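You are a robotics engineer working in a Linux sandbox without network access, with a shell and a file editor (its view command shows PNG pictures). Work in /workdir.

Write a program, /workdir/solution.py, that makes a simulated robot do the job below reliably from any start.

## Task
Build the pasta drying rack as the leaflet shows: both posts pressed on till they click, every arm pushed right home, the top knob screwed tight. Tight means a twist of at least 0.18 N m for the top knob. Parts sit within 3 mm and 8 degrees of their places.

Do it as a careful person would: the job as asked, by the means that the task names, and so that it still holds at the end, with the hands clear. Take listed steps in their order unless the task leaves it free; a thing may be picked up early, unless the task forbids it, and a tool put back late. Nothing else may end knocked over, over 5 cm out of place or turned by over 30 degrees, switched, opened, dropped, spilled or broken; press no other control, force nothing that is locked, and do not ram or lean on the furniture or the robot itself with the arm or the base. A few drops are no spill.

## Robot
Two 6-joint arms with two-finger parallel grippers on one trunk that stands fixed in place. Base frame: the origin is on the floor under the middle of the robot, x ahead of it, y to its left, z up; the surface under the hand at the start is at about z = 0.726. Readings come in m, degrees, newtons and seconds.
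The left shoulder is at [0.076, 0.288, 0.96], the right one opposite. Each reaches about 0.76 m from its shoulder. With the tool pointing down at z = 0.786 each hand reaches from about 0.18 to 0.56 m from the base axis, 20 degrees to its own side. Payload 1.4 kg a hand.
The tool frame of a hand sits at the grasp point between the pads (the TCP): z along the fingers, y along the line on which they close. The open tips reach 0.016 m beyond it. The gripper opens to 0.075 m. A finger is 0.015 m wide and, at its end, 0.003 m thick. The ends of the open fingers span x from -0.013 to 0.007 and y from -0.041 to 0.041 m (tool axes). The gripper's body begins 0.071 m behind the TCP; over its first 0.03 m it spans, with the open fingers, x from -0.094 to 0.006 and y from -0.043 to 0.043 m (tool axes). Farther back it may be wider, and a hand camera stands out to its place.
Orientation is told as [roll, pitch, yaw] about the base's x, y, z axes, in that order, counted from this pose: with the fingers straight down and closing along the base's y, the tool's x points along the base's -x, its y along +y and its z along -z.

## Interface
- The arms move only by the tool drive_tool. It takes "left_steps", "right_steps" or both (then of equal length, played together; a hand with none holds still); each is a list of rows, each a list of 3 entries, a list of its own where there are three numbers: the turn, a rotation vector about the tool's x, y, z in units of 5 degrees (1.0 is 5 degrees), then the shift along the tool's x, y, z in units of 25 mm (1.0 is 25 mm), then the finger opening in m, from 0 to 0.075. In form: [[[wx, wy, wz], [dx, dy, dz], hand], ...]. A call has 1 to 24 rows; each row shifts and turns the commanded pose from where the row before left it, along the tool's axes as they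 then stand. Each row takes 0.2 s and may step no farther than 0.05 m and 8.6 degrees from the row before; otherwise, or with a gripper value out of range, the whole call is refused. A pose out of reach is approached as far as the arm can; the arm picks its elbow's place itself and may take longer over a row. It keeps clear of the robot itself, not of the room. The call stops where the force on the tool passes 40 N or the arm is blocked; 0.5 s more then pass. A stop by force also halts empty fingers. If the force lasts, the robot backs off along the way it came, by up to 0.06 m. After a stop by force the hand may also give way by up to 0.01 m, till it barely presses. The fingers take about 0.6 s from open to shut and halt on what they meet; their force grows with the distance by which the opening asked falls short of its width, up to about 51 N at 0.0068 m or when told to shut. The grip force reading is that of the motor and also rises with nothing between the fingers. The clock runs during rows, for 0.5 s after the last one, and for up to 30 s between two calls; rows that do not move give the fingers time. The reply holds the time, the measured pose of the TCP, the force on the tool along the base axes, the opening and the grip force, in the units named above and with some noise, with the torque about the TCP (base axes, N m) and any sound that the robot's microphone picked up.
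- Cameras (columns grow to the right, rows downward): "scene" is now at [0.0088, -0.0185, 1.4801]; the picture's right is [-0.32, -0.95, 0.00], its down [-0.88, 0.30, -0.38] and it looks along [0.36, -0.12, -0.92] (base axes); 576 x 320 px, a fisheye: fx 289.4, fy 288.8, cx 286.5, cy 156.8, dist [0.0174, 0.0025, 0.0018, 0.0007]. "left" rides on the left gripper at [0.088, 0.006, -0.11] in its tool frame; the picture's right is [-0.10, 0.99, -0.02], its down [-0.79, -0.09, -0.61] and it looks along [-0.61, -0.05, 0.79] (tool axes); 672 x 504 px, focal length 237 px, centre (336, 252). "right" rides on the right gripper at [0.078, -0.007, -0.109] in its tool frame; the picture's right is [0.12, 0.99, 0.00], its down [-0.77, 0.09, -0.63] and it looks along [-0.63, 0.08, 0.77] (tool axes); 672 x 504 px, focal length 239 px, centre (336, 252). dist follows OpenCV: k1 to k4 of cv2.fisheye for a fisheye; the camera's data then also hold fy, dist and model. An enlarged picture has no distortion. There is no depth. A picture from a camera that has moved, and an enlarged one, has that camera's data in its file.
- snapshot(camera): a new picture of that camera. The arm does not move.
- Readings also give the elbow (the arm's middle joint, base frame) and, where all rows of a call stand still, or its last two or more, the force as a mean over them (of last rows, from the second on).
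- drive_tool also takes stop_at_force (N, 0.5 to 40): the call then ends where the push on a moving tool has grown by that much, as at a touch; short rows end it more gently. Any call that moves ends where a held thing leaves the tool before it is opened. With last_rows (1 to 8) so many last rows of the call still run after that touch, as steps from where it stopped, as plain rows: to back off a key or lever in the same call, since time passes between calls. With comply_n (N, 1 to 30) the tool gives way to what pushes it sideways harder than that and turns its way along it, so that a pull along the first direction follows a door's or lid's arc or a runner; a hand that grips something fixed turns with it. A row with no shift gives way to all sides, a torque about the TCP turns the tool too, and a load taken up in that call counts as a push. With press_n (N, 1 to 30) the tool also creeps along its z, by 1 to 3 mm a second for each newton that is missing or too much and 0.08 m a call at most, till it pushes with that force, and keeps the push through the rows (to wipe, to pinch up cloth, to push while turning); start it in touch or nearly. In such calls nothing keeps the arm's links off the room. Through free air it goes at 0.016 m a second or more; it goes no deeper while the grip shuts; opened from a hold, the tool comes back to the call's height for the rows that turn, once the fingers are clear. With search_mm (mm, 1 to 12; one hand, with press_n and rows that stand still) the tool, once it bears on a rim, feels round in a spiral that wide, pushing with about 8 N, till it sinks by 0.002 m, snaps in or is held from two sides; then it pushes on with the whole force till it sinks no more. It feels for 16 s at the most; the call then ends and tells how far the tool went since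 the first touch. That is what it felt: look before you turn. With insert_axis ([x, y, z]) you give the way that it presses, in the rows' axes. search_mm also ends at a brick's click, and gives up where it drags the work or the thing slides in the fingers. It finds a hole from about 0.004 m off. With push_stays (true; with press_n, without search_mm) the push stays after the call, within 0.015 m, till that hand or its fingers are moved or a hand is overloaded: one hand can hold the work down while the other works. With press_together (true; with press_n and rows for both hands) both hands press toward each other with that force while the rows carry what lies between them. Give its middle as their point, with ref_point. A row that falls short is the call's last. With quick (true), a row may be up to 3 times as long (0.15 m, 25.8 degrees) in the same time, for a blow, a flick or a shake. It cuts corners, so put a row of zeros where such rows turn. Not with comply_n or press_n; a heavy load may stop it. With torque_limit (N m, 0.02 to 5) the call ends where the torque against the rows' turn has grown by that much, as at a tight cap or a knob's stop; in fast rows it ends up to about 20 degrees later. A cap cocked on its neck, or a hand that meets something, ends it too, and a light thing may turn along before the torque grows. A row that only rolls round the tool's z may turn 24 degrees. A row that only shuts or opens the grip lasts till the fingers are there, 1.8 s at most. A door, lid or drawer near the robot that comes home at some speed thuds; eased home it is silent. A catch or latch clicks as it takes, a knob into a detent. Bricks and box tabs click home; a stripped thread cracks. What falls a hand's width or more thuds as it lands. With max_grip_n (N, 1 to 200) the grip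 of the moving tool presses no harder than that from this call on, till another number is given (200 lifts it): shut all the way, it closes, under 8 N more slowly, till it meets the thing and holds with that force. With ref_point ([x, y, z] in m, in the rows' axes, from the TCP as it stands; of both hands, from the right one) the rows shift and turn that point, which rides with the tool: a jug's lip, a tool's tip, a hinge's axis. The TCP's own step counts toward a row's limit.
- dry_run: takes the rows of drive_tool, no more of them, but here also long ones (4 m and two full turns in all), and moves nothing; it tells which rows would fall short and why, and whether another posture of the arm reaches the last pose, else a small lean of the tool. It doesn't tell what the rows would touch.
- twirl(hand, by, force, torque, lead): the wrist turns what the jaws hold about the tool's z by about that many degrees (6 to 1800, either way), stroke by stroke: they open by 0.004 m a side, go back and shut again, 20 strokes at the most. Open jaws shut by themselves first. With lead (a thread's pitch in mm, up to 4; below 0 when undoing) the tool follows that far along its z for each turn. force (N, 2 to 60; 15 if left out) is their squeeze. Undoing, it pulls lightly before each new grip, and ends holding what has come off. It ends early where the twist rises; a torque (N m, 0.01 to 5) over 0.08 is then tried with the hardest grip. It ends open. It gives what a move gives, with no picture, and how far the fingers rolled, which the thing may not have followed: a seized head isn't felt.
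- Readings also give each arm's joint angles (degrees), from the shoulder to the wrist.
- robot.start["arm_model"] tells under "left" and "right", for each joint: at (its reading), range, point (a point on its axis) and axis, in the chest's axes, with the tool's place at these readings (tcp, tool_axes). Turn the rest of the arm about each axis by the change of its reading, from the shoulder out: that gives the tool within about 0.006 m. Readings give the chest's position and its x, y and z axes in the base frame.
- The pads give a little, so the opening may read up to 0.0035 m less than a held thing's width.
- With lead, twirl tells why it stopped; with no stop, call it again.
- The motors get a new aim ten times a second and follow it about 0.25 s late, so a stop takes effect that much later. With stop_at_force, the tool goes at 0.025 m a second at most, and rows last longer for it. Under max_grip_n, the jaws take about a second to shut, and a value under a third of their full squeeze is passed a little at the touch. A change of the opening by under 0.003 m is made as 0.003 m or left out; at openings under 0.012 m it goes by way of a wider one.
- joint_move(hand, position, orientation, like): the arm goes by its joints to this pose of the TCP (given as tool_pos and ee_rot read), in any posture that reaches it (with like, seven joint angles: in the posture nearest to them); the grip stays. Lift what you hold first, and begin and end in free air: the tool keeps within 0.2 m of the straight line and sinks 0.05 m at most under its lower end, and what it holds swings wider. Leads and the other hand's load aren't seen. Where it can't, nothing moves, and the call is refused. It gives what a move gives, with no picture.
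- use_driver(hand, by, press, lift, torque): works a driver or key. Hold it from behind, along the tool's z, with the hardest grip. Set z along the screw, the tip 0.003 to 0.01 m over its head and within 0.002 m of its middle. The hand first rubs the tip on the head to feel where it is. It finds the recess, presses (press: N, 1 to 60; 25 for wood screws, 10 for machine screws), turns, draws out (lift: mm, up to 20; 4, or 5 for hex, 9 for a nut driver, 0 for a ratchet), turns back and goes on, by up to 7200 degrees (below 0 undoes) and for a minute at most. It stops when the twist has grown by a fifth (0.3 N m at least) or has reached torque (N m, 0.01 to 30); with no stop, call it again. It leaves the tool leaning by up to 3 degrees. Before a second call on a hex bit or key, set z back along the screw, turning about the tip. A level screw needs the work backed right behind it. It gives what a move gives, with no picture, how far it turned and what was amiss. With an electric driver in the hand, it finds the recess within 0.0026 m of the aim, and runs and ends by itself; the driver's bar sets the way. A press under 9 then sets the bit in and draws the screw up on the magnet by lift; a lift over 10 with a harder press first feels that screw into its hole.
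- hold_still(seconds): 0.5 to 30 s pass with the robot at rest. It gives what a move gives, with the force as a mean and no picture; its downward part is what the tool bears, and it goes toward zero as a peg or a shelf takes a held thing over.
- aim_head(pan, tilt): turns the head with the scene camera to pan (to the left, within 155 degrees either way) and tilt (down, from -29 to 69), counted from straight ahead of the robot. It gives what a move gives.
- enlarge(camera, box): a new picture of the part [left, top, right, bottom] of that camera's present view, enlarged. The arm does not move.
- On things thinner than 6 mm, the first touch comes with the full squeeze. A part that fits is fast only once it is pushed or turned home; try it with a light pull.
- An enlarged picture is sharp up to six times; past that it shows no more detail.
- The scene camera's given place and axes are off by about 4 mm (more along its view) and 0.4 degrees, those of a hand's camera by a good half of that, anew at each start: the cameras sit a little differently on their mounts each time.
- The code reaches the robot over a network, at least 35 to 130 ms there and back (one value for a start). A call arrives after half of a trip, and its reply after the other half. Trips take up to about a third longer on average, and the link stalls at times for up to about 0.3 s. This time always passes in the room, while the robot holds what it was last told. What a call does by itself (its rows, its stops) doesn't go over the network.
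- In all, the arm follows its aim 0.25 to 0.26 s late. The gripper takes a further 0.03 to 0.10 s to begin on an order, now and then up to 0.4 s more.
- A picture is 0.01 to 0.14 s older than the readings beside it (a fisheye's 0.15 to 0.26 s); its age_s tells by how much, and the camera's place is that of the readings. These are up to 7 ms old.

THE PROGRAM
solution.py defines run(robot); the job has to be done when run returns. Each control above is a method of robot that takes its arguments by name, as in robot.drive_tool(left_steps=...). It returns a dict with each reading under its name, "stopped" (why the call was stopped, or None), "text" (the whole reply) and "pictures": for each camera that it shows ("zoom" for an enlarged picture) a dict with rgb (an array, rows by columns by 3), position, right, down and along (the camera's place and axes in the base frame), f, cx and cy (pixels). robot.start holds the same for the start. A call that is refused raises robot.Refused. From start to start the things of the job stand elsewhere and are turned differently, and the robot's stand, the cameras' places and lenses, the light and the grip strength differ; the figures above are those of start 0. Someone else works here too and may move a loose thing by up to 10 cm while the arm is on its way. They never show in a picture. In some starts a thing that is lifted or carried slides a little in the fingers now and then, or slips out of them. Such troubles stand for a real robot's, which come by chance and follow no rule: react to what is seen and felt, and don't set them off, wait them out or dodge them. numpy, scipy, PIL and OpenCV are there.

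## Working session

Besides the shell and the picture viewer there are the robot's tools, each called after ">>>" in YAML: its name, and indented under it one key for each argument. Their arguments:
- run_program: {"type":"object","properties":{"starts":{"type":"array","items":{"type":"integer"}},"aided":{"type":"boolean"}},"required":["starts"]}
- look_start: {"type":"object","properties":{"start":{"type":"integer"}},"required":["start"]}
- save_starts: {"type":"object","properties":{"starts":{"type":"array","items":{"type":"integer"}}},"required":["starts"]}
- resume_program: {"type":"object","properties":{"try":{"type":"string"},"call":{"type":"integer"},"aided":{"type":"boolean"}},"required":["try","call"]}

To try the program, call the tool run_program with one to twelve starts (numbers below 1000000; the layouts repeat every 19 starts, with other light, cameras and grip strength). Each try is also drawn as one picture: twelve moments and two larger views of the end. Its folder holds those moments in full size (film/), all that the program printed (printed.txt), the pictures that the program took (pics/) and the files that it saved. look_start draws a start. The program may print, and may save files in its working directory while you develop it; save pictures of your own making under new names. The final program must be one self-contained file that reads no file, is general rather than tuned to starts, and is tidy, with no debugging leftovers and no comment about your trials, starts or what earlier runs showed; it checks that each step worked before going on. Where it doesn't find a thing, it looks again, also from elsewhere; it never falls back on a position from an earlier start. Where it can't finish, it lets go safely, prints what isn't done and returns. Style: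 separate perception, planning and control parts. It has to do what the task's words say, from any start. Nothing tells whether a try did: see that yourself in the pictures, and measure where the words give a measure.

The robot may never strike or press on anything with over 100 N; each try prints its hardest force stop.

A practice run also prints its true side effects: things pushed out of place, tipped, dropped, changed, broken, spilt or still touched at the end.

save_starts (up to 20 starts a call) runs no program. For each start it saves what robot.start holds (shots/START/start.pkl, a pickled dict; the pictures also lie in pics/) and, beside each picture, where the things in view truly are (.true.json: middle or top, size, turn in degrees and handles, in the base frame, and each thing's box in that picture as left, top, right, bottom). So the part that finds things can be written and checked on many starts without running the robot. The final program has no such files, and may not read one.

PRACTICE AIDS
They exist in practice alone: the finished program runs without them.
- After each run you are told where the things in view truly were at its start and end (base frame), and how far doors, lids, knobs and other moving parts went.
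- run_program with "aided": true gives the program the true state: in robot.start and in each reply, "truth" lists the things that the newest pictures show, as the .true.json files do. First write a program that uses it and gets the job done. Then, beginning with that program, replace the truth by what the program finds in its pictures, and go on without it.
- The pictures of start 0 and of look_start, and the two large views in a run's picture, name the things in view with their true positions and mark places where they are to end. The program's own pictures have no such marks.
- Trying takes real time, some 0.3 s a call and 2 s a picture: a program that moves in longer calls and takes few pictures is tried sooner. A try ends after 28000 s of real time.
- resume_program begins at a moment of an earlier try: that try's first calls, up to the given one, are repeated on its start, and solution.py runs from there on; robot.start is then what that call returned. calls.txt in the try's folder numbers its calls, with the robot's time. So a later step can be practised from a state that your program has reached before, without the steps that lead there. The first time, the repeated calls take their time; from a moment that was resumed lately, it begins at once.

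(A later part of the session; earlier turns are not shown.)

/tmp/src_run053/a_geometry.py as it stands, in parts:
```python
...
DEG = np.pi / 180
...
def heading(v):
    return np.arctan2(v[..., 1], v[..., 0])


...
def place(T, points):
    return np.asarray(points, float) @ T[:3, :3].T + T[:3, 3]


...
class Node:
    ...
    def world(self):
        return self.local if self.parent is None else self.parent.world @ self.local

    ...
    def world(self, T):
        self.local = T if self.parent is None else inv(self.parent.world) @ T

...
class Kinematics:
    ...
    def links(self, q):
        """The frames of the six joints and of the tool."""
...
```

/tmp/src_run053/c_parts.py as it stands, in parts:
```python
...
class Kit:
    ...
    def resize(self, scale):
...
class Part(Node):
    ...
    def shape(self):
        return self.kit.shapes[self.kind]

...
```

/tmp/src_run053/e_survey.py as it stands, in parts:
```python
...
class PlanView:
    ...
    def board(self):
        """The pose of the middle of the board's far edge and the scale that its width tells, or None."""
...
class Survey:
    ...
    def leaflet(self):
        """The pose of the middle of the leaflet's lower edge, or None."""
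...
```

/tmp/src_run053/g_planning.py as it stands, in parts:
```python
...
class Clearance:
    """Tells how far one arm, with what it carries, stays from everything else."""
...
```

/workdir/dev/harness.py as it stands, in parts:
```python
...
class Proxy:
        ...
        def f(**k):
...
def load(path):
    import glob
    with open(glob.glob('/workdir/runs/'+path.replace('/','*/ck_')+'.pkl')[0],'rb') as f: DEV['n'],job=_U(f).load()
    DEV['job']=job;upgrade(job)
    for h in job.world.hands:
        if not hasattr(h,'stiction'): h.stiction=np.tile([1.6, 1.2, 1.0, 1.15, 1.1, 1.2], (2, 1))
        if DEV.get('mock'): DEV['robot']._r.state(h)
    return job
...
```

```bash
cd /workdir && cat src/f_eyes.py
```

```text
# ======================================================================================
# Perception: taking pictures and keeping the world up to date
# ======================================================================================


class Eyes:
    """Takes pictures and corrects the world's poses by them."""

    PLAY = spread(1.8, 0.5) + spread(0, (0.4, 0.4, 0.6), shift(-0.044, 0, -0.17))
    JOINT_ERRORS = np.array([1, 0.7, 0.7, 2, 2, 3]) * DEG
    ENOUGH = 0.62

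    def __init__(self, link, world):
        self.link, self.world = link, world
        self.lenses = {name: (data["f"], np.array([data["cx"], data["cy"]]), np.array(data["rgb"].shape[1::-1]))
                       for name, data in link.start["pictures"].items()}

    def _enlarge(self, name, camera, middle, size):
        whole = self.lenses[name][2]
        size = np.minimum(size, whole)
        corner = np.clip(middle - size / 2, 0, whole - size)
        reply = self.link.call("enlarge", camera=name, box=[int(v) for v in (*corner, *(corner + size))])
        data = reply["pictures"]["zoom"]
        if name == "scene":
            self.world.head.local = camera_pose(data)
        return Picture(data, camera)

    def shoot(self, hand, points, border=10 * MM):
        """A picture of these points from a hand's camera, or from the head if hand is None."""
        name, camera = (hand.name, hand.camera) if hand else ("scene", self.world.scene)
        f, centre, whole = self.lenses[name]
        local = place(inv(camera.world), points)
        plane = local[:, :2] / np.maximum(local[:, 2:], 0.01)
        pixels = np.clip(centre + f * (plane if hand else unit(plane) * np.arctan(norm(plane))[:, None]), 0, whole)
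        aspect = np.array([1, 0.75 if hand else 1])
        wide = ((np.ptp(pixels, axis=0) + 2 * border * f / np.median(norm(local))) / aspect).max()
        return self._enlarge(name, camera, (pixels.min(0) + pixels.max(0)) / 2, max(wide, whole[0] / 6) * aspect)

    def aim(self, pan):
        self.link.call("aim_head", pan=pan, tilt=58)
        self.link.call("hold_still", seconds=0.5)

    def tiles(self):
        """Six enlarged pictures from the head that cover the table in front of the robot."""
        f, centre, _ = self.lenses["scene"]
        return [self._enlarge("scene", self.world.scene, centre + f * np.array([u, v]), np.full(2, 0.47 * f))
                for u in (-0.43, 0, 0.43) for v in (-0.12, 0.19)]

    def first_survey(self):
        """Finds the board, the leaflet and the parts. Returns the pictures, or None if the work isn't seen."""
        world, pictures = self.world, self.tiles()
        world.parts = []
        seen = PlanView(pictures, world.top).board()
        if seen is None:
            return None
        world.kit.resize(seen[1])
        world.board.local = seen[0] @ shift(-Kit.BOARD[0] * world.kit.mm * X)
        survey = Survey(world, pictures)
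        edge = survey.leaflet()
        world.leaflet = None if edge is None else Leaflet(edge)
        scale = survey.gauge()
        if scale is None:
            return None
        world.kit.resize(scale)
        Fit(pictures, [world.board], {world.board: spread((6, 6, 0), (0, 0, 1))}, world.bodies()).run()
        self.complete(survey)
        return pictures

    def missing(self):
        counts = {kind: count - sum(p.kind == kind for p in self.world.parts) for kind, count in Kit.COUNT.items()}
        return {kind: count for kind, count in counts.items() if count}

    def complete(self, survey):
        for kind in ("foot", "long post", "arm", "hub", "knob", "short post"):
            if kind in self.missing():
                self.world.parts += survey.find(kind, self.missing()[kind])

    def resurvey(self):
        """Looks over the table anew, forgets the parts that aren't where they were, and searches for them."""
        world, pictures = self.world, self.tiles()
        Fit(pictures, [world.board], {world.board: spread((4, 4, 0), (0, 0, 0.7))}, world.bodies()).run()
        if not self.find_rack(pictures):
            raise Trouble("the rack isn't seen standing")
        for part in [part for part in world.parts if not part.home and world.carried(part) == [part]]:
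            if part.chain()[-1] in world.parts:
                if part.parent:
                    self._slide(pictures, part)
                fit = Fit(pictures, [part], {part: 4 * self._play(part, 2)}, world.bodies()).run()
                if fit.denies(part, self.ENOUGH):
                    log("gone", part.kind, "%.2f %d" % (fit.certainty(part), fit.support()[1]))
                    world.forget(part)
        self._find_seated(pictures)
        self.complete(Survey(world, pictures))

    def _find_seated(self, pictures):
        """Looks whether missing parts sit in the rack's free seats."""
        world = self.world
        for kind, under, seat in world.free_seats():
            part = Part(kind, world.kit, seat)
            part.parent, part.seat = under, seat
            if kind in self.missing() and self._slide(pictures, part) > Survey.SURE:
                log("found seated", kind, part.offset / MM)
                world.parts.append(part)

    def find_rack(self, pictures):
        """Finds the rack again once it is begun, also if it has been slid and turned. Returns False if it isn't seen."""
        if len(self.world.rack) < 2:
            return True
        foot, start = self.world.foot, self.world.foot.world
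        for reach, enough in ((0, 0.8), (4, self.ENOUGH)):
            guesses = [shift(*slide, 0) @ start for slide in itertools.product(np.arange(-reach, reach + 1) * 0.03, repeat=2)]
            best_fit(pictures, foot, guesses, lambda _: foot.level_spread(9, 0.2, 0.2, 0), [self.world.plate])
            if self._find_turn(pictures, 28 + 15 * reach) > enough:
                return True
        foot.world = start
        return False

    def _find_turn(self, pictures, most=28):
        """Finds how the rack is turned, within so many degrees. Returns the share of edges that agree."""
        world, foot, results = self.world, self.world.foot, []
        for guess in [foot.world @ turn(2, angle * DEG) for angle in range(-most, most + 1, 4)]:
            foot.world = guess
            fit = Fit(pictures, world.rack, {**self._hands_play(), foot: self._play(foot, 3)}, world.bodies()).run()
            results.append((fit.support()[0], foot.world))
            fit.undo()
        share, foot.world = max(results, key=lambda result: result[0])
        log("find turn", np.round([r[0] for r in results], 2))
        return share

    def sight(self, hand, tries=1):
        """Finds where a hand's camera is from the parts that it sees. Returns the picture and the joints, or None."""
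        world = self.world
        whole = self.lenses[hand.name][2]
        picture = self._enlarge(hand.name, hand.camera, whole * (0.5, 0.42), whole * 0.55)
        bodies, results = world.parts + [world.board], []
        for error in [0, *np.random.default_rng(0).normal(0, self.JOINT_ERRORS, (tries - 1, 6))]:
            hand.tool.world = hand.links(hand.joints + error)[-1]
            Fit([picture], bodies, {hand.tool: spread(5, 2)}, world.bodies()).run(tolerances=(3,))
            fit = Fit([picture], bodies, {hand.tool: spread(4, 1)}, world.bodies()).run()
            results.append((fit.support()[0], hand.tool.local))
            if results[-1][0] > 0.86:
                break
        share, best = max(results, key=lambda result: result[0])
        log("%.2f/%d" % (share, len(results)))
        hand.tool.local = best if share > 0.7 else np.eye(4)
        picture.camera = Node(hand.camera.world)
        picture.blockers = [Node(body.world, None, body.shape) for body in hand.bodies]
        return (picture, hand.joints) if share > 0.7 else None

    def calibrate(self, tiles, sights):
        """Finds the errors of the joints and the cameras, and the true size and place of the work.

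        First all pictures are brought to agree with each other, then with the joints' readings.
        """
        world = self.world
        things = world.parts + [world.board]
        views = [(hand, *view) for hand in sights for view in sights[hand]]
        free = {part: loose_spread(part) / 4 for part in world.parts}
        free.update({picture.camera: spread(4, 1) for _, picture, _ in views})
        free.update({world.scene: spread(6, 0.5), world.board: spread((2, 2, 0.2), (0.02, 0.02, 0.3))})
        Fit(tiles + [view[1] for view in views], things, free, [world.plate]).run(False, (1.0, 0.5, 0.3))

        def moved(T, x):
            lever = T[:3, 3] - centre
            return shift(centre + x[:3]) @ turn(2, x[3]) @ pose(T, lever * (1 + x[4]))

        def misfit(x):
            errors = dict(zip(world.hands, x[5:].reshape(2, 2, 6)))
            rows = [gap(inv(world.head.world) @ moved(world.scene.world, x)) / units(4.5, 0.4)]
            for hand, picture, joints in views:
                camera = hand.kinematics.forward(joints + errors[hand][0]) @ hand.camera.local @ nudge(errors[hand][1])
                rows.append(gap(inv(camera) @ moved(picture.camera.world, x)) / units(1.2, 0.3))
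            for zero, mount in errors.values():
                rows += [zero / self.JOINT_ERRORS, mount / units(2, 0.25)]
            return np.concatenate(rows)

        centre = world.board.middle
        result = least_squares(misfit, np.zeros(29), x_scale=0.01, loss="cauchy", f_scale=3)
        x = result.x
        world.kit.resize(world.kit.mm / MM * (1 + x[4]))
        for node in things + [world.scene] + [world.leaflet] * (world.leaflet is not None):
            node.world = moved(node.world, x)
        for hand, (zero, mount) in zip(world.hands, x[5:].reshape(2, 2, 6)):
            hand.zero, hand.camera.local, hand.tool.local = zero, hand.camera.local @ nudge(mount), np.eye(4)
            hand.update(self.link.reply)
        return result

    def _play(self, part, across):
        """How far a part may have moved against what carries it; the rack may have slid by across mm."""
        if part.parent is None:
            tall = len(self.world.carried(part)) > 1
            return part.level_spread(across, 0.2, 0.2, 0.5 * across) if tall else loose_spread(part) / 4
        if not isinstance(part.parent, Part):
            return spread((0.7, 0.3, 0.7), (0.7, 1.2, 0.7), inv(part.local))
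        if part.kind == "arm":
            return spread((0.2, 0.2, 0.5 if part.home else 1.5), (0.8, 0.8, 0))
        return spread((0.15, 0.15, 0.15 if part.home else 1), (0.2, 0.2, 1))

    def _hands_play(self):
        return {hand.tool: self.PLAY for hand in self.world.hands}

    def _fit(self, pictures, parts, across, steady=(), first=True):
        """Fits these parts of the rack and in the hands; steady names the nodes that have hardly moved since the last look.

        If its hubs and arms don't agree, the rack may have turned.
        """
        free = {**self._hands_play(), **{part: self._play(part, across) for part in parts}}
        free.update({node: free[node] / 7 for node in steady})
        fit = Fit(pictures, parts, free, self.world.bodies()).run()
        show(fit)
        share, count = fit.support([part for part in self.world.rack if part.kind in ("hub", "arm") and part.home])
        if first and share < 0.72 and count > 30:
            fit.undo()
            self._find_turn(pictures)
            return self._fit(pictures, parts, across, steady, False)
        return fit

    def _rephase(self, pictures, part):
        """Finds anew how a part with six-sided ends is turned about its own axis."""
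        if part.kind in ("foot", "long post", "short post"):
            guesses = [part.world @ turn(2, angle * DEG) for angle in (0, -10, 10, -20, 20, 30)]
            best_fit(pictures, part, guesses, lambda _: spread(0.3, (0.2, 0.2, 6)), self.world.bodies(), False)

    def locate(self, hand, part, unsure=1):
        """Looks at a loose part from the hand above it, and if need be from the head too. Forgets it if it isn't about there."""
        world, pictures = self.world, []
        for eye, play in ((hand, self._play(part, 2) * unsure ** 2), (None, part.level_spread(5, 4, 5, 8))):
            pictures.append(self.shoot(eye, part.corners, 25 * MM))
            fit = Fit(pictures, world.parts + [world.board], {hand.tool: self.PLAY, part: play}, world.bodies()).run()
            show(fit)
            log("locate", part.kind, sup(fit, [part], None), "%.2f" % fit.certainty(part), mm(hand.tool.local))
            if fit.certainty(part) >= self.ENOUGH:
                self._rephase(pictures, part)
                return True
            fit.undo()
        world.doubt(part)
        return False

    def _needed(self, part, start):
        """The share of a held part's edges that has to agree: less if it still sits in the fingers as at the start."""
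        return 0.45 if norm(difference(part.local, start) / units(2.5, 5)) < 1 else self.ENOUGH

    def in_hand(self, hand, anew=False):
        """Finds how the held part sits in the fingers, also after it has slid. Tells whether it was seen.

        The hand's camera hardly sees a tilt between the fingers, so the head helps to choose among the guesses.
        """
        part, blockers = hand.held, self.world.bodies()
        pictures, start = [self.shoot(hand, part.corners, 15 * MM)], part.local
        unsure = lambda _: spread((2, 0.7, 2), (1.5, 3, 1.5), inv(part.local))
        share = best_fit(pictures, part, [part.world], unsure, blockers)
        if share < 0.85 or anew:
            slips = itertools.product((0, -10, 10, -20, 20), ((0, 0), (0, 5), (0, -5), (-8, 0), (8, 0), (-16, 0), (16, 0)))
            guesses = [hand.tool.world @ shift(drop * MM * Z) @ turn(1, tilt * DEG) @ start @ shift(slide * MM * Z)
                       for tilt, (slide, drop) in slips]
            both = pictures + [self.shoot(None, part.corners, 30 * MM)]
            best_fit(both, part, guesses, unsure, blockers, favour=0.07, also=self._hands_play())
            share = best_fit(pictures, part, [part.world], lambda _: self._play(part, 0), blockers, False)
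        log("in hand", part.kind, "%.2f" % share, mm(inv(start) @ part.local))
        if share < self._needed(part, start):
            part.local = start
            return False
        return True

    def mating(self, mate, across=2, steady=False):
        """Measures a held part against its seat. Tells whether both were seen, and neither picture speaks against that."""
        world, part, start = self.world, mate.part, mate.part.local
        axis = place(mate.home, np.outer((mate.entry - 0.05, mate.entry + 0.04), Z))
        pictures = [self.shoot(mate.hand, axis, 28 * MM), self.shoot(None, np.r_[axis, part.corners], 25 * MM)]
        fit = self._fit(pictures, world.rack + [part], across, [mate.hand.tool, part] * steady)
        log("look", sup(fit, world.rack, [part]), (mate.offset / units(1, 1)).round(1), "doubt %.2f" % (fit.doubt(part, mate.under, part.world[:3, 3]) / MM), (world.foot.middle / MM).round(1))
        views = [fit.support(bodies, picture) for bodies in (world.rack, [part]) for picture in pictures]
        if (fit.support([part])[0] < self._needed(part, start) or fit.support(world.rack)[0] < self.ENOUGH
                or any(share < 0.5 and count > 25 for share, count in views)):
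            fit.undo()
            return False
        return True

    def _slide(self, pictures, part):
        """Finds how deep a part sits in its seat, where it may have sunk by itself. Returns the share of edges that agree."""
        home, entry = part.parent.world @ part.seat, part.kit.entry(part.kind, part.parent.kind)
        guesses = [part.world] + [home @ shift(height * Z) for height in np.arange(0, entry, 4 * MM)]
        return best_fit(pictures, part, guesses, lambda _: 4 * self._play(part, 0), self.world.bodies(), favour=0.1)

    def rack(self, hands=(), across=2):
        """Looks at the whole rack from the head and from these hands. Tells whether all of it is there."""
        rack = self.world.rack
        points = np.vstack([part.corners for part in rack])
        top = points[points[:, 2] > points[:, 2].max() - 0.06]
        pictures = [self.shoot(hand, top) for hand in hands] + [self.shoot(None, points)]
        fit = self._fit(pictures, rack, across)
        doubtful = [part for part in rack if part.parent and not part.home and fit.denies(part, 0.75)]
        if doubtful:
            fit.undo()
            self._fit(pictures, [part for part in rack if part not in doubtful], across)
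            for part in doubtful:
                self._slide(pictures, part)
            fit = self._fit(pictures, rack, across)
        log("rack", sup(fit, rack), (self.world.foot.middle / MM).round(1), *[p.kind[:3] + "%.1f" % (p.offset[2] / MM) + ("" if p.home else "(%.2f,%.2f,%d)" % (fit.certainty(p), *fit.support([p], rims=True))) for p in rack if p.parent])
        for part in rack:
            part.gauged = fit.gauges(part)
        if fit.support()[0] < self.ENOUGH or any(fit.denies(part, 0.5) for part in doubtful):
            fit.undo()
            return False
        return True
```

```bash
cd /workdir && cat dev/ld.py; cat src/c_world.py; ls runs/053_start232/film; ls runs/053_start232/pics | awk -F_ '$1>=890 && $1<=960' | head -70 | tr '\n' ' '
```

```text
import glob,sys,os
os.environ["OPENBLAS_NUM_THREADS"]="1"
for f in sorted(glob.glob('/workdir/src/[a-z]_*.py'))+['/workdir/dev/base.py','/workdir/dev/harness.py','/workdir/dev/steps.py']: exec(compile(open(f).read(),f,'exec'))
def camera_pose(data):
    rotation = Rotation.from_matrix(np.c_[data["right"], data["down"], data["along"]])
    return pose(rotation.as_matrix(), data["position"])


def solid(pieces, rods, slack):
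    """A piece of the robot: convex pieces, and rods (two ends and a radius, in mm) that stand in for them."""
    shape = Shape(slack=slack * MM)
    for corners in pieces:
        shape.add_piece(corners)
    shape.balls = np.vstack([beads(*rod) for rod in rods]) * MM
    return shape


def finger_shape(side):
    sections = [box(x, np.multiply(side, y), [z]) for z, x, y in
                ((16, (-6, 7), (1.4, 3)), (-15, (-37, 9), (1.8, 8)), (-38, (-60, 10), (3.3, 17)), (-71, (-94, 13), (5.5, 28)))]
    sections[-1] = np.r_[sections[-1], box((-93, 12), (side * 4.6, side * 28), [-57])]
    rods = [((0, side * 3, 10), (3, side * 6, -20), 6), ((-10, side * 3, 0), (-30, side * 5, -30), 6),
            ((0, side * 10, -35), (-35, side * 10, -45), 11), ((0, side * 14, -62), (-80, side * 14, -64), 14)]
    return solid([np.r_[a, b] for a, b in zip(sections, sections[1:])], rods, 1.5)


class Hand:
    """What is known of one arm: its joints and their errors, its camera, its shape and what it holds."""

    OPEN = 0.075

    def __init__(self, name, start):
        self.name, self.side = name, 1 if name == "left" else -1
        self.kinematics = Kinematics(name, start["chest position"])
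        self.zero, self.flex = np.zeros(6), np.zeros(6)
        self.stiction = np.tile([1.6, 1.2, 1.0, 1.15, 1.1, 1.2], (2, 1))
        self.opening, self.aim = self.OPEN, None
        self.held = self.origin = self.mate = None
        cheeks = [box((-94, 13), y, (-92, -60)) for y in ((-45, -18), (18, 45))]
        palm = solid([*cheeks, box((-94, 11), (-18, 18), (-92, -71)), box((-90, -60), (-20, 20), (-115, -90)),
                      prism(2, (-44, 0, 0), 30, (-200, -90)), box((-20, 80), (-6, 6), (-133, -121))],
                     [((-5, y, -78), (-76, y, -78), 19) for y in (-27, 0, 27)] + [((-44, 0, -100), (-44, 0, -170), 34)], 4)
        self.wrist = Node(np.eye(4))
        self.tool = Node(np.eye(4), self.wrist, palm)
        self.mount = inv(read_pose(start, name)) @ camera_pose(start["pictures"][name])
        housing = solid([box((-15, 15), (-15, 15), (-36, -2))], [((0, 0, -18), (0, 0, -18), 22)], 1)
        self.camera = Node(self.mount, self.tool, housing)
        self.fingers = [Node(np.eye(4), self.tool, finger_shape(side)) for side in (1, -1)]
        self.limbs = [Node(np.eye(4), None, shape) for shape in (
            solid([prism(2, (0, 0, 0), 45, (0, 305))], [((0, 0, 40), (0, 0, 264), 48)], 8),
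            solid([box((-40, 275), (-38, 38), (25, 92))], [((0, 0, 40), (245, 0, 60), 42)], 8),
            solid([prism(2, (74, 0, 0), 33, (-45, 80)), box((0, 74), (-38, 38), (-30, 60))], [((74, 0, -15), (74, 0, 50), 36)], 8))]
        self.update(start)

    def update(self, reply):
        self.reading = read_pose(reply, self.name)
        rounded, grain = np.delete(reply[self.name + "_joint angles"], 2) * DEG, units(0.1, 0.1)
        slopes = np.r_[self.kinematics.jacobian(rounded) / grain[:, None], np.eye(6) / grain[3]]
        misses = np.r_[difference(self.reading, self.kinematics.forward(rounded)) / grain, np.zeros(6)]
        self.joints = rounded + np.linalg.lstsq(slopes, misses, rcond=None)[0]
        self.width = reply[self.name + "_width"]
        self.force = np.array(reply.get(self.name + "_mean force", reply[self.name + "_force"]))
        self.torque = np.array(reply[self.name + "_ft_torque"])
        frames = self.links(self.joints)
        self.wrist.local = frames[-1]
        for limb, T in zip(self.limbs, frames[1:]):
            limb.local = T
        for finger, side in zip(self.fingers, (1, -1)):
            finger.local = shift(side * self.width / 2 * Y)

    def links(self, joints):
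        return self.kinematics.links(joints + self.zero - self.flex)

    def pose_at(self, joints):
        """Where the tool truly is at these joint readings."""
        return self.links(joints)[-1] @ self.tool.local

    def solve(self, T):
        """The joint readings at which the tool truly has this pose."""
        return self.kinematics.inverse(T @ inv(self.tool.local)) - self.zero + self.flex

    def ease(self, T):
        return self.kinematics.margin(self.solve(T))

    def rezero(self):
        """Puts the error that was seen in the tool's pose down to the joints, so that it holds in other postures."""
        self.zero = self.kinematics.inverse(self.tool.world) - self.joints
        self.wrist.local, self.tool.local = self.tool.world, np.eye(4)

    def carry(self, part):
        part.attach(self.tool)
        self.held, self.origin = part, part.world

    @property
    def point(self):
        """The frame that matters in a move, in the tool's frame: that of the held part, if any."""
        return self.held.local if self.held else np.eye(4)

    @property
    def bodies(self):
        return [self.tool, self.camera, *self.fingers, *self.limbs]


class World:
    """Everything that is known about the robot and the work."""

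    def __init__(self, start):
        self.hands = [Hand(name, start) for name in HANDS]
        self.head = Node(camera_pose(start["pictures"]["scene"]))
        self.scene = Node(np.eye(4), self.head)
        self.plate = Node(shift(start["chest position"]), None, solid(
            [box((-100, 157), (-410, 410), (-90, -70))], [((145, -400, -80), (145, 400, -80), 14)], 15))
        self.kit = Kit(1.0)
        self.board = Part("board", self.kit, shift(0.73 * Z))
        self.leaflet = None
        self.parts, self.mirages = [], []

    def forget(self, part):
        self.parts = [other for other in self.parts if other is not part]

    def doubt(self, part):
        """Forgets a loose part, and from now on trusts less what looks like it in that place."""
        self.forget(part)
        self.mirages.append(part)

    @property
    def top(self):
        return self.board.local[2, 3]

    @property
    def table(self):
        return self.top - Kit.BOARD_THICK * self.kit.mm

    def ground(self, points):
        """The height of the board or of the table under these points."""
        inside = np.abs(place(inv(self.board.world), points)[..., :2]) < np.array(Kit.BOARD) * self.kit.mm
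        return self.table + (self.top - self.table) * inside.all(-1)

    def notched(self, point, way):
        """Whether a drying arm with this middle and heading would lie in the notches of the rails."""
        x, y = place(inv(self.board.world), point)[:2] / self.kit.mm
        return 137 < abs(y) < 357 and abs(x + 24) < 47 and abs(wrap(way - heading(self.board.world[:3, 0]), np.pi)) < 8 * DEG

    def bed(self, a, b, radius):
        """The heights of the two ends of a rod that lies from a to b on whatever is there."""
        points, steps, rises = np.linspace(a, b, 29), np.linspace(-1, 1, 29), np.linspace(-35, 35, 141) * MM
        balls = np.vstack([part.balls for part in self.parts + [self.board] if part.parent is None])
        overlap = np.square(balls[:, 3] + radius) - np.square(norm(points[:, None, :2] - balls[:, :2]))
        floor = np.maximum(self.ground(points) + radius, np.where(overlap > 0, balls[:, 2] + np.sqrt(overlap.clip(0)), 0).max(1))
        middles = (floor - np.outer(rises, steps)).max(1)
        return middles.min() + rises[middles.argmin()] * steps[[0, -1]]

    def plausible(self, point):
        """Whether a loose part may be seen at this point of the table."""
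        near = np.abs(place(inv(self.board.world), point)[:2]) < np.array(Kit.BOARD) * self.kit.mm + 0.25
        back = inv(self.plate.world)
        hidden = self.plate.shape.hides(place(back, self.scene.world[:3, 3]), place(back, [point]), 0)[0]
        return near.all() and not hidden and not (self.leaflet and self.leaflet.covers(point))

    def bodies(self):
        return self.parts + [self.plate] + [body for hand in self.hands for body in hand.bodies]

    def loose(self, kind):
        return self.on(None, kind)

    def on(self, under, kind):
        return [part for part in self.parts if part.kind == kind and part.parent is under]

    def arm_in(self, hub, hole):
        """The arm in a hub's hole, or None."""
        way = self.kit.mouth(hole)[:3, 2]
        return next((arm for arm in self.on(hub, "arm") if arm.seat[:3, 2] @ way > 0.9), None)

    def free_seats(self):
        """For each seat of the rack that is ready for its part: the kind of that part, the part under it and the seat."""
        ready = [part for part in self.rack if part.home or part is self.foot]
        holes = [("arm", hub, seat) for hub in ready if hub.kind == "hub"
                 for hole, seat in enumerate(self.kit.seats("arm", "hub")) if not self.arm_in(hub, hole)]
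        return holes + [(kind, part, self.kit.seats(kind, under)[0]) for kind, under in Kit.SEATS
                        for part in ready if part.kind == under and not self.on(part, kind)]

    @property
    def foot(self):
        return next((part for part in self.parts if part.kind == "foot"), None)

    @property
    def rack(self):
        return self.carried(self.foot)

    def carried(self, node):
        """The parts that move with this node."""
        return [part for part in self.parts if node in part.chain()]

    def other(self, hand):
        return self.hands[hand is self.hands[0]]


00_0s.png
01_56s.png
02_156s.png
03_246s.png
04_383s.png
05_584s.png
06_890s.png
07_1099s.png
08_1379s.png
09_1702s.png
10_2326s.png
11_2631s.png
891_zoom.json 891_zoom.png 892_zoom.json 892_zoom.png 893_zoom.json 893_zoom.png 896_zoom.json 896_zoom.png 897_zoom.json 897_zoom.png 898_zoom.json 898_zoom.png 899_zoom.json 899_zoom.png 900_zoom.json 900_zoom.png 902_zoom.json 902_zoom.png 903_zoom.json 903_zoom.png 904_zoom.json 904_zoom.png 905_zoom.json 905_zoom.png 906_zoom.json 906_zoom.png 907_zoom.json 907_zoom.png 908_zoom.json 908_zoom.png 917_zoom.json 917_zoom.png 918_zoom.json 918_zoom.png 919_zoom.json 919_zoom.png 920_zoom.json 920_zoom.png 921_zoom.json 921_zoom.png 922_zoom.json 922_zoom.png 926_zoom.json 926_zoom.png 929_zoom.json 929_zoom.png 930_zoom.json 930_zoom.png 931_zoom.json 931_zoom.png 936_zoom.json 936_zoom.png 937_zoom.json 937_zoom.png 938_zoom.json 938_zoom.png 939_zoom.json 939_zoom.png 940_zoom.json 940_zoom.png 941_zoom.json 941_zoom.png 942_zoom.json 942_zoom.png 943_zoom.json 943_zoom.png 944_zoom.json 944_zoom.png 945_zoom.json 945_zoom.png 
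```

```bash
cd /workdir && cat src/h_control.py
```

```text
# ======================================================================================
# Control: driving the soft arms
# ======================================================================================


class Link:
    """Passes calls to the robot, and each reply's readings on to the world."""

    def __init__(self, robot, world):
        self.robot, self.world = robot, world
        self.start = self.reply = robot.start

    def call(self, name, **arguments):
        try:
            reply = getattr(self.robot, name)(**arguments)
        except self.robot.Refused as refusal:
            raise Trouble(f"the robot refused {name}: {refusal}") from None
        if "left_tool_pos" in reply:
            self.reply = reply
            for hand in self.world.hands:
                hand.update(reply)
        for hand in self.world.hands:
            if hand.mate and any(sound in str(reply.get("heard")) for sound in ("snap", "click")):
                hand.held.clicked = True
        return reply


class Controller:
    """Moves the arms. It keeps track of each commanded pose, from which the rows of a call go on."""

    FRICTION = np.array([0.43, 0.38, 0.5, 0.62, 0.66, 0.6]) * DEG
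    SCATTER = np.array([0.2, 0.17, 0.2, 0.13, 0.08, 0.08]) * DEG
    STRETCHED = np.array([0, 0.6, 0.6, 0.2, 0, 0]) * DEG
    STIFFNESS = np.array([80.0, 80.0, 80.0, 10.0, 10.0, 10.0])
    FLEX, MOST_WINDUP = 0.06, 27 * DEG

    def __init__(self, link, world, planner):
        self.link, self.world, self.planner = link, world, planner

    @staticmethod
    def strides(hand, path):
        """The steps between rows of joints, where 1 is the longest that a row may take."""
        poses = hand.kinematics.forward(path)
        steps = inv(poses[:-1]) @ poses[1:]
        return np.maximum(norm(steps[:, :3, 3]) / 0.045, norm(rot_log(steps)) / (7.5 * DEG)) + 1e-9

    def play(self, paths):
        """Commands each hand through its rows of joints, all together."""
        count = max(map(len, paths.values()))
        paths = {hand: np.array([self.commanded(hand), *path] + [path[-1]] * (count - len(path))) for hand, path in paths.items()}
        pieces = np.ceil(np.max([self.strides(*item) for item in paths.items()], 0) / 1.03).astype(int)
        poses = {hand: hand.kinematics.forward(np.vstack([np.linspace(a, b, n + 1)[1:] for a, b, n in zip(path, path[1:], pieces)]))
                 for hand, path in paths.items()}
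        for first in range(0, pieces.sum(), 24):
            self._drive({hand: [hand.aim, *poses[hand][first:first + 24]] for hand in poses})

    def _drive(self, poses):
        """One call that steps each hand through its poses. After a row out of reach, the command stays at the row before."""
        steps = {}
        for hand, chain in poses.items():
            gaps = [gap(inv(A) @ B).round(9) / units(25, 5) for A, B in zip(chain, chain[1:])]
            steps[hand.name + "_steps"] = [[step[3:].tolist(), step[:3].tolist(), float(hand.opening)] for step in gaps]
        reply = self.link.call("drive_tool", **steps)
        balked = {hand: int(re.search(r"\d+", text)[0]) for hand in poses for key, text in reply.items()
                  if key.startswith(hand.name + " hand out of reach")}
        for hand, chain in poses.items():
            hand.aim, hand.flex = (hand.reading, np.zeros(6)) if reply["stopped"] else (chain[balked.get(hand, 0) - 1], hand.flex)
        if reply["stopped"] or any(norm(difference(poses[hand][-1], hand.reading) / units(12, 6)) > 1 for hand in balked):
            raise Trouble(reply["stopped"] or "a pose was out of reach")
        for hand in balked:
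            self.jump(hand, hand.joints)

    def jump(self, hand, joints):
        """Lets the robot find its own way to these joints, which sets the commanded pose anew."""
        T = hand.kinematics.forward(joints)
        angles = Rotation.from_matrix(T[:3, :3] @ np.diag([-1.0, 1.0, -1.0])).as_euler("xyz", degrees=True)
        self.link.call("joint_move", hand=hand.name, position=T[:3, 3].tolist(), orientation=angles.tolist(),
                       like=np.insert(joints / DEG, 2, 0).tolist())
        hand.aim = T

    def lead(self, hand, joints, ways, spring=0):
        """How far the command has to run ahead of joints that move these ways (-1 to 1), against friction and sag.

        spring is how far each joint's spring is to be wound up besides, to push on something.
        """
        own = hand.kinematics.weight(joints) / self.STIFFNESS
        load = -9.81 * (Kit.MASS[hand.held.kind] if hand.held else 0) * hand.kinematics.jacobian(joints)[2] / self.STIFFNESS - spring
        return (self.FRICTION + 0.15 * np.abs(own + load)) * ways - 0.025 * own - load

    def rows(self, hand, waypoints, pace):
        """Rows along joint waypoints that start and end gently; pace 1 is the longest step allowed."""
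        dense = np.vstack([leg(a, b, 0.5 * DEG) for a, b in zip(waypoints, waypoints[1:])])
        way, speed = np.r_[0, np.cumsum(self.strides(hand, dense))], [1.0]
        while sum(speed) * pace < way[-1]:
            count = len(speed) + 1
            speed = [min(1.0, (i + 1) / 3, (count - i) / 3) for i in range(count)]
        marks = np.cumsum(speed) / sum(speed) * way[-1]
        return np.array([np.interp(marks, way, column) for column in dense.T]).T

    def commanded(self, hand):
        return hand.kinematics.inverse(hand.aim)

    def travel(self, hand, goal):
        """Takes an arm to these joints by a free route."""
        route = self.planner.route(hand, goal)
        rows = self.rows(hand, [self.commanded(hand)] + route[1:], 0.7 if hand.held else 1.0)
        self.play({hand: rows})
        self.jump(hand, goal + self.lead(hand, goal, np.clip((goal - hand.joints) / (0.4 * DEG), -0.8, 0.8)))

    @staticmethod
    def line(hand, T, count):
        """So many rows of joints that take the tool to this pose, with what it holds going straight."""
        ends = hand.tool.world @ hand.point, T @ hand.point
        return hand.solve(np.array([blend(*ends, t) for t in np.linspace(0, 1, count)]) @ inv(hand.point))

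    def glide(self, goals, pace=0.25):
        """Moves each hand's tool in a straight line to its goal."""
        paths = {}
        for hand, T in goals.items():
            line = self.line(hand, T, 16)
            margins = hand.kinematics.margin(line)
            if margins.min() < min(margins[0], 0) - 1.5 * DEG:
                raise Trouble(f"the {hand.name} hand can't reach along its line")
            rows = self.rows(hand, line, pace)
            ways = np.clip(np.diff(np.r_[line[:1], rows], axis=0) / (0.1 * DEG), -1, 1)
            led = [q + self.lead(hand, q, way) for q, way in zip(rows, ways)]
            paths[hand] = [*led, led[-1], rows[-1]]
        self.play(paths)

    def correction(self, hand, T, leeway):
        """How far a tool is from its goal in leeways, now and after a tap, and the steps of the fewest joints for that tap.

        leeway tells what it may be off along and round the axes of the held part, or else of the tool.
        """
        now, goal = hand.tool.world @ hand.point, T @ hand.point
        weigh = np.kron(np.eye(2), goal[:3, :3].T) / leeway[:, None]
        slopes, miss = weigh @ hand.kinematics.jacobian(hand.joints, now[:3, 3]), weigh @ difference(goal, now)
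        scatter = self.SCATTER + self.STRETCHED * min(1, np.exp((48 * DEG - hand.joints[2]) / (12 * DEG)))
        options = []
        for used in list(itertools.product((0, 1), repeat=6))[1:]:
            step = np.linalg.lstsq(np.r_[slopes * used, np.eye(6) / (10 * DEG)], np.r_[miss, np.zeros(6)], rcond=None)[0]
            left, noise = norm(miss - slopes @ step), norm(norm(slopes.T) * scatter * used)
            options.append((np.hypot(3 * left, noise), np.hypot(left, noise), step * used))
        return norm(miss), *min(options, key=lambda option: option[0])[1:]

    def tap(self, steps, learn=True):
        """Knocks joints over their friction by these steps, and learns how hard a knock that takes."""
        before, paths = {hand: hand.joints for hand in steps}, {}
        for hand, step in steps.items():
            q, ways = hand.joints, np.sign(step) * np.where(step > 0, *hand.stiction)
            knock = q + self.lead(hand, q, ways) + step + np.clip(0.2 * step, -0.2 * DEG, 0.2 * DEG)
            paths[hand] = [knock, knock, q + step + self.lead(hand, q, 0)]
        self.play(paths)
        for hand, step in steps.items():
            log('tap', hand.name[0], (step / DEG).round(2), ((hand.joints - before[hand]) / DEG).round(2))
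            if learn:
                went = (hand.joints - before[hand]) * np.sign(step)
                lack = np.where(went < 0.04 * DEG, np.maximum(np.abs(step), 0.13 * DEG), 0.5 * (np.abs(step) - went))
                change = np.clip(lack / (self.lead(hand, hand.joints, 1) - self.lead(hand, hand.joints, 0)), -0.2, 0.3)
                hand.stiction = np.clip(hand.stiction + change * np.array([step > 0, step < 0]), 0.5, 3)

    def settle(self, goals, leeway=units(1.5, 2), tries=8):
        """Taps the joints until each tool is within the leeway of its goal, or as near as taps will bring it."""
        for k in range(tries):
            fixes = {hand: self.correction(hand, T, leeway) for hand, T in goals.items()}
            steps = {hand: step for hand, (miss, after, step) in fixes.items() if miss > max(1, after * (0.5 + k / tries))}
            if not steps:
                break
            self.tap(steps)

    def press(self, goals, loads):
        """Leans each tool toward its goal, where it would put this force and torque on the held part's end.

        Each joint is a spring, so each is commanded beyond its place by its own share of the load.
        Returns False, without moving, where the joints can't be wound up so far.
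        """
        paths, springs = {}, {}
        count = 2 + int(max(norm(difference(T, hand.tool.world)[3:]) for hand, T in goals.items()) / (3 * DEG))
        for hand, T in goals.items():
            line, paths[hand] = self.line(hand, T, count), []
            for before, joints in zip(line, line[1:]):
                point = (hand.pose_at(joints) @ hand.point)[:3, 3]
                spring = springs[hand] = hand.kinematics.jacobian(joints, point).T @ loads[hand] / self.STIFFNESS
                windup = self.lead(hand, joints, np.clip((joints - before) / (0.25 * DEG), -0.8, 0.8), spring)
                paths[hand].append(joints + windup + self.FLEX * spring - hand.flex)
                if not np.abs(windup).max() < self.MOST_WINDUP or hand.kinematics.margin(paths[hand][-1]) < -1.5 * DEG:
                    return False
        for hand, path in paths.items():
            hand.flex = self.FLEX * springs[hand]
            paths[hand] = [(self.commanded(hand) + path[0]) / 2, *path, path[-1], path[-1]]
        self.play(paths)
        return True

    def relax(self, *hands):
        """Ends any push of these hands, all at once."""
        self.press({hand: hand.tool.world for hand in hands}, dict.fromkeys(hands, np.zeros(6)))

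    def grip(self, openings):
        for hand, opening in openings.items():
            hand.opening = opening
        self.play({hand: [self.commanded(hand)] * 3 for hand in openings})
```

```bash
cd /workdir && cat > dev/q1.py <<'EOF'
exec(open('dev/ld.py').read())
import json
for tag in ('trouble931','trouble949'):
    job=load('053_start232/'+tag); w=job.world; h=w.hands[0]
    print(tag,'joints',(h.joints/DEG).round(0),'tool',h.tool.world[:3,3].round(3))
    for T in h.links(h.joints): print('   ',T[:3,3].round(3))
    print('leaflet',w.leaflet.world[:3,3].round(3), place(w.leaflet.world,w.leaflet.shape.corners).round(2) if len(w.leaflet.shape.corners) else None)
    print('board',w.board.world[:3,3].round(3),heading(w.board.world[:3,0])/DEG)
    print('clear',Clearance(w,h)(h.joints,0.1))
ims=[]
for n in (903,904,905,906,931,949):
    d=json.load(open(f'runs/053_start232/pics/{n}_zoom.json')) if os.path.exists(f'runs/053_start232/pics/{n}_zoom.json') else None
    print(n, d and d.get('position'))
EOF
python dev/q1.py; grep -n "class Leaflet" -A22 src/*.py | cut -c1-200
```

```text
trouble931 joints [-40.  15.  89.  79.  99.  20.] tool [0.275 0.489 0.974]
    [0.06 0.3  0.96]
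    [0.075 0.313 0.96 ]
    [0.128 0.357 1.215]
    [0.323 0.517 1.212]
    [0.32  0.515 1.139]
    [0.32  0.515 1.139]
    [0.275 0.489 0.974]
leaflet [ 0.57  -0.171  0.731] None
board [ 0.316 -0.129  0.74 ] -11.702200081377349
clear [0.1]
trouble949 joints [-43.  12.  97.  76. 108.  34.] tool [0.24  0.501 0.959]
    [0.06 0.3  0.96]
    [0.075 0.314 0.96 ]
    [0.115 0.35  1.218]
    [0.299 0.52  1.195]
    [0.295 0.516 1.121]
    [0.295 0.516 1.121]
    [0.24  0.501 0.959]
leaflet [ 0.57  -0.171  0.731] None
board [ 0.316 -0.129  0.74 ] -11.702612995043932
clear [0.1]
903 [0.0235, 0.0001, 1.4909]
904 [0.0235, 0.0001, 1.4909]
905 [0.0235, 0.0001, 1.4909]
906 [0.0235, 0.0001, 1.4909]
931 [0.0235, 0.0001, 1.4909]
949 None
src/c_parts.py:155:class Leaflet(Node):
src/c_parts.py-156-    """The card that stands behind the board, as a slab that leans back from its lower edge."""
src/c_parts.py-157-
src/c_parts.py-158-    WIDTH, HEIGHT, LEAN = 0.4, 0.3, 20 * DEG
src/c_parts.py-159-
src/c_parts.py-160-    def __init__(self, T):
src/c_parts.py-161-        super().__init__(T, None, Shape())
src/c_parts.py-162-        up = self.HEIGHT * np.array([np.sin(self.LEAN), 0, np.cos(self.LEAN)])
src/c_parts.py-163-        feet = [np.array([0.02, y, 0]) for y in np.linspace(-self.WIDTH / 2, self.WIDTH / 2, 17)]
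src/c_parts.py-164-        self.shape.balls = np.vstack([beads(foot, foot + up, 0.022) for foot in feet])
src/c_parts.py-165-
src/c_parts.py-166-    def covers(self, point):
src/c_parts.py-167-        x, y = place(inv(self.world), point)[:2]
src/c_parts.py-168-        return x > 0.01 and abs(y) < self.WIDTH / 2 + 0.3 * x
src/c_parts.py-169-
src/c_parts.py-170-
```

View /workdir/runs/053_start232/film/08_1379s.png

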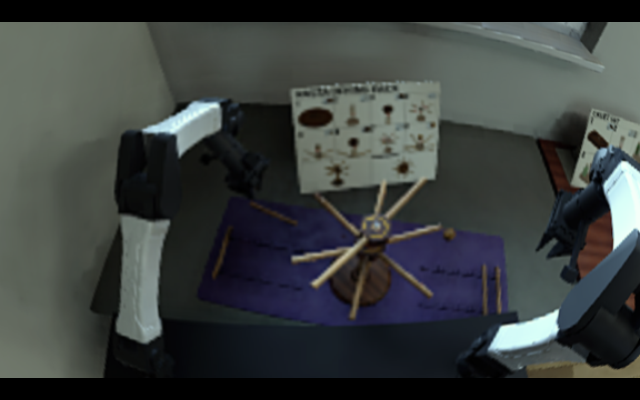

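```bash
cd /workdir && cat > dev/q1.py <<'EOF'
import glob,re,cv2,numpy as np
by={}
for r in sorted(glob.glob('runs/0[45]*_start*')):
    n=int(r.split('start')[1]); f=sorted(glob.glob(r+'/film/11_*.png'))
    if f: by[n%19]=(r,f[0])
print(sorted(by))
ims=[]
for k in range(19):
    if k in by:
        im=cv2.resize(cv2.imread(by[k][1])[22:378],(400,222)); cv2.putText(im,str(k),(5,20),0,0.7,(0,255,255),2)
    else: im=np.zeros((222,400,3),np.uint8)
    ims.append(im)
ims.append(ims[0]*0)
cv2.imwrite('view/a.png',np.vstack([np.hstack(ims[i:i+4]) for i in range(0,20,4)]))
EOF
python dev/q1.py
```

```text
[0, 1, 2, 3, 4, 5, 6, 7, 8, 9, 10, 11, 12, 13, 14, 15, 16, 17, 18]
```

View /workdir/view/a.png

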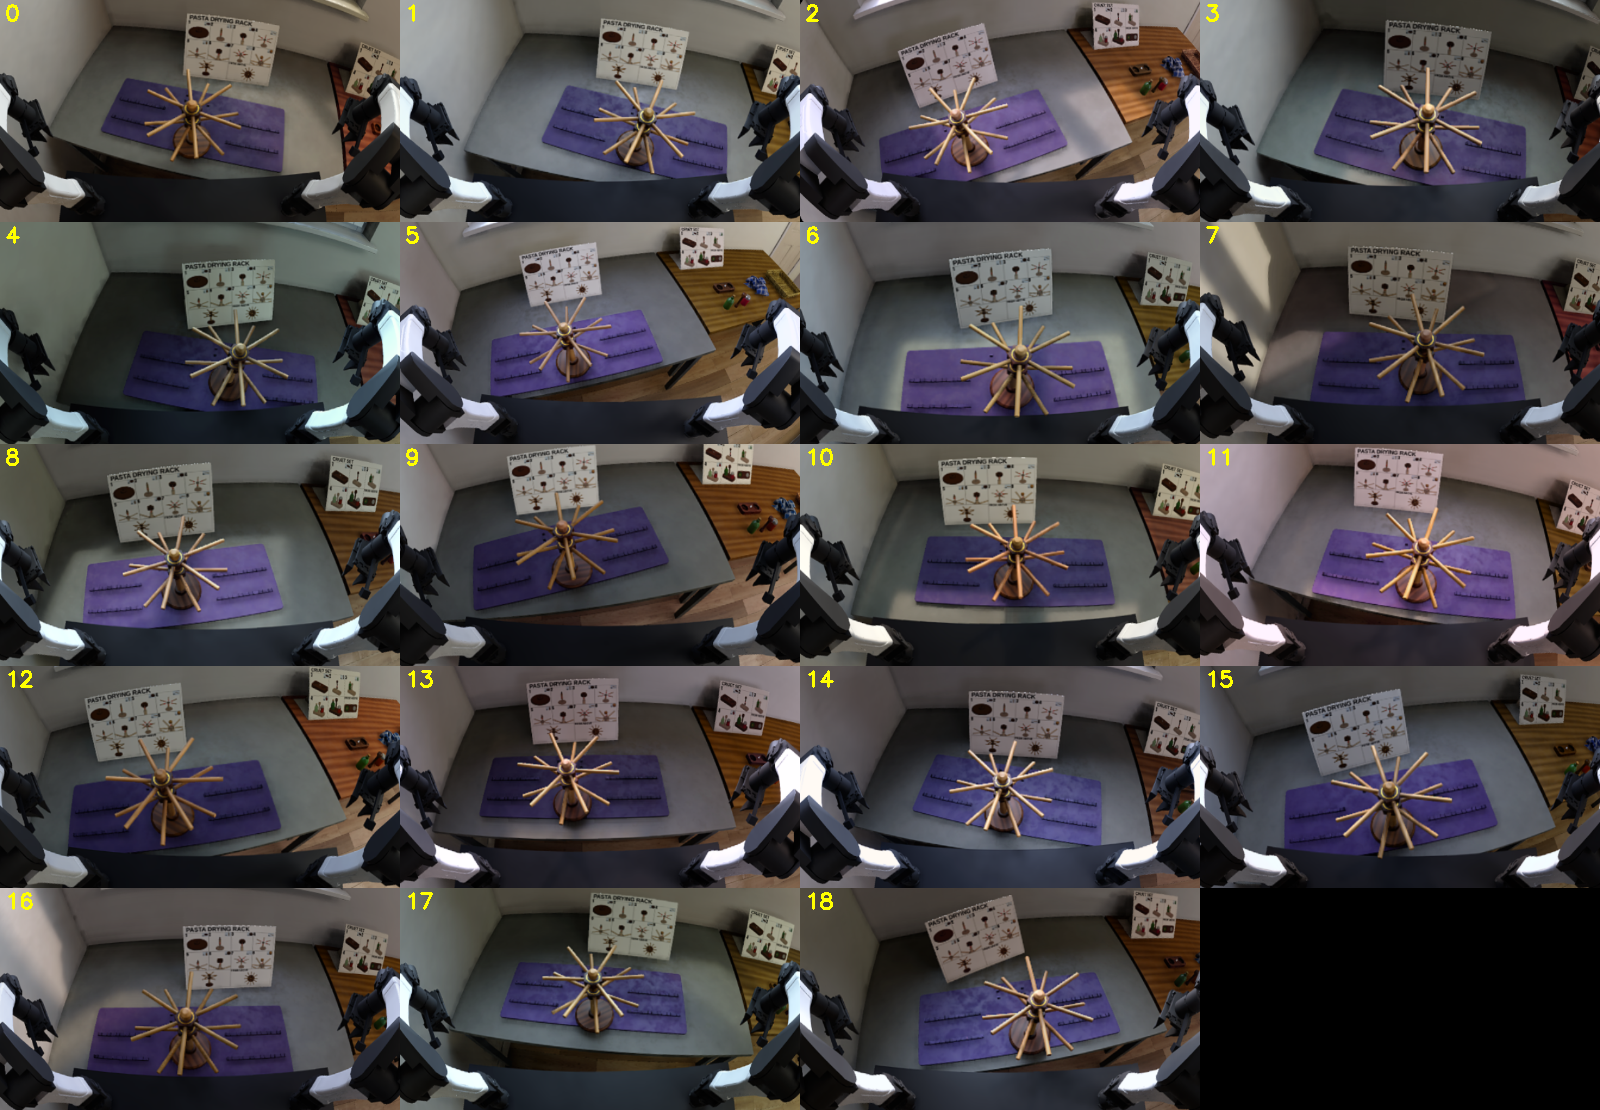

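```bash
cd /workdir && ls runs/053_start232/pics | grep -v zoom | head -8; ls runs/053_start232/pics | grep -v zoom | wc -l; cat runs/053_start232/pics/004_scene.json 2>/dev/null; cat dev/harness.py | head -60; sed -n 1,75p src/d_vision.py
```

```text
000_left.json
000_left.png
000_right.json
000_right.png
000_scene.json
000_scene.png
6

class _P(pickle.Pickler):
    def persistent_id(s,o):
        if isinstance(o,Proxy): return 'robot'
        if isinstance(o,type) and globals().get(o.__name__) is o: return o.__name__
class _U(pickle.Unpickler):
    def persistent_load(s,p): return DEV.get('robot') if p=='robot' else globals()[p]
DEV={'n':0,'img':0};T0=time.time()
STD=('tool_pos','ee_rot','force','ft_torque','width','joint angles','elbow','chest','head pan','time_s','text','pictures','joints allow','truth','times; it has','stops so far','taken')
def log(*a):
    with open('dev.txt','a') as f: print('#%d'%DEV['n'],*a,file=f)
def say(*a): print('#%d'%DEV['n'],*a);log(*a)
class Proxy:
    def __init__(s,r): s._r=r;s.start=r.start;s.Refused=r.Refused;DEV['robot']=s
    def __getattr__(s,name):
        def f(**k):
            DEV['n']+=1;r=getattr(s._r,name)(**k)
            x={a:b for a,b in r.items() if b is not None and not any(t in a for t in STD)}
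            if name=='drive_tool' and DEV.get('job'):
                with open('jl.txt','a') as f:
                    for h in DEV['job'].world.hands:
                        if h.name+'_steps' in k: print(DEV['n'],h.side,int(h.held is not None),*h.kinematics.inverse(h.aim),*h.kinematics.inverse(read_pose(r,h.name)),*r.get(h.name+'_mean force',r[h.name+'_force']),*r[h.name+'_ft_torque'],*np.delete(r[h.name+'_joint angles'],2),*r['chest position'],*np.ravel(r['chest axes']),file=f)
            if x: (say if DEV.get('loud') else log)(name,str(x)[:500])
            return r
        return f
def save(job,tag):
    with open(f'ck_{tag}.pkl','wb') as f: _P(f).dump((DEV['n'],job))
    log('checkpoint',tag,'t=%.0f'%(time.time()-T0),'cpu=%.0f'%time.process_time())
def load(path):
    import glob
    with open(glob.glob('/workdir/runs/'+path.replace('/','*/ck_')+'.pkl')[0],'rb') as f: DEV['n'],job=_U(f).load()
    DEV['job']=job;upgrade(job)
    for h in job.world.hands:
        if not hasattr(h,'stiction'): h.stiction=np.tile([1.6, 1.2, 1.0, 1.15, 1.1, 1.2], (2, 1))
        if DEV.get('mock'): DEV['robot']._r.state(h)
    return job
def show(fit,tag=''):
    for i,p in enumerate(fit.pictures): cv2.imwrite('f%04d_%03d_%s%d.jpg'%(DEV['n'],DEV['img'],tag,i),draw(fit,p),[1,92])
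    if DEV.get('keep',1):
        for p in fit.pictures: p._levels={}
        with open('k%04d_%03d_%s.pkl'%(DEV['n'],DEV['img'],tag),'wb') as f: _P(f).dump((fit,DEV['job'].world))
    DEV['img']+=1
def mm(T): return (gap(T)/units(1,1)).round(1)
# ======================================================================================
# Perception: fitting the edges of modelled bodies to pictures
# ======================================================================================


class Picture:
    """An undistorted picture with its camera."""

    def __init__(self, data, camera):
        self.rgb, self.camera = data["rgb"], camera
        self.f, self.centre = data["f"], np.array([data["cx"], data["cy"]]) - 0.5
        self.size = np.array(self.rgb.shape[1::-1])
        self.blockers, self._levels = [], {}

    def project(self, points):
        local = place(inv(self.camera.world), points)
        return self.f * local[..., :2] / np.maximum(local[..., 2:], 1e-4) + self.centre

    def rays(self, pixels):
        plane = (np.asarray(pixels, float) - self.centre) / self.f
        return unit(np.concatenate([plane, np.ones_like(plane[..., :1])], -1) @ self.camera.world[:3, :3].T)

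    def at_height(self, pixels, z):
        eye, rays = self.camera.world[:3, 3], self.rays(pixels)
        return eye + rays * (z - eye[2]) / rays[..., 2:]

    def shows(self, pixels, border=3):
        return ((pixels > border) & (pixels < self.size - border)).all(-1)

    def sample(self, blur, pixels):
        if blur not in self._levels:
            self._levels[blur] = cv2.GaussianBlur(self.rgb.astype(np.float32), (0, 0), blur)
        maps = np.asarray(pixels, np.float32).reshape(len(pixels), -1, 2)
        values = cv2.remap(self._levels[blur], maps, None, cv2.INTER_LINEAR, borderMode=cv2.BORDER_REPLICATE)
        return values.reshape(np.shape(pixels)[:-1] + (3,))


def tone(rgb):
    """Brightness and two colour differences, logarithmic so that shade doesn't matter."""
    return np.log(rgb + 25) @ np.float32([[1 / 3, 1, -0.5], [1 / 3, 0, 1], [1 / 3, -1, -0.5]])


class Trace:
    """The edge samples of one body that one picture should show."""

    def __init__(self, picture, body, blockers, most=260):
        self.picture, self.body = picture, body
        eye, T = picture.camera.world[:3, 3], body.world
        points, tangents, outward, weight = body.shape.outline(place(inv(T), eye))
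        world = place(T, points)
        keep = np.flatnonzero(picture.shows(picture.project(world)))
        for other in [*blockers, *picture.blockers]:
            if len(keep):
                back, ends = inv(other.world), world[keep] + (other is body) * 2 * MM * unit(eye - world[keep])
                keep = keep[~other.shape.hides(place(back, eye), place(back, ends), other.shape.slack)]
        self.seen = len(keep)
        if len(keep) > most:
            keep = keep[np.linspace(0, len(keep) - 1, most).astype(int)]
        self.points, self.weight = points[keep], weight[keep]
        self.pixels = self.project()
        along = unit(picture.project(place(T, self.points + 1e-4 * tangents[keep])) - self.pixels)
        outside = picture.project(place(T, self.points + 1e-4 * outward[keep])) - self.pixels
        self.normal = along[:, ::-1] * (1, -1)
        self.normal[(self.normal * outside).sum(1) < 0] *= -1
        self.rim = np.abs(tangents[keep, 2]) < 0.5
        self.per_mm = picture.f * MM / np.median(norm(world[keep] - eye)) if len(keep) else 1.0

    def __len__(self):
        return len(self.points)

    def project(self):
        return self.picture.project(place(self.body.world, self.points))

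    def strength(self, before, after, inside):
        """How much a step of colour looks like this body's edge, from 0 to 1."""
```

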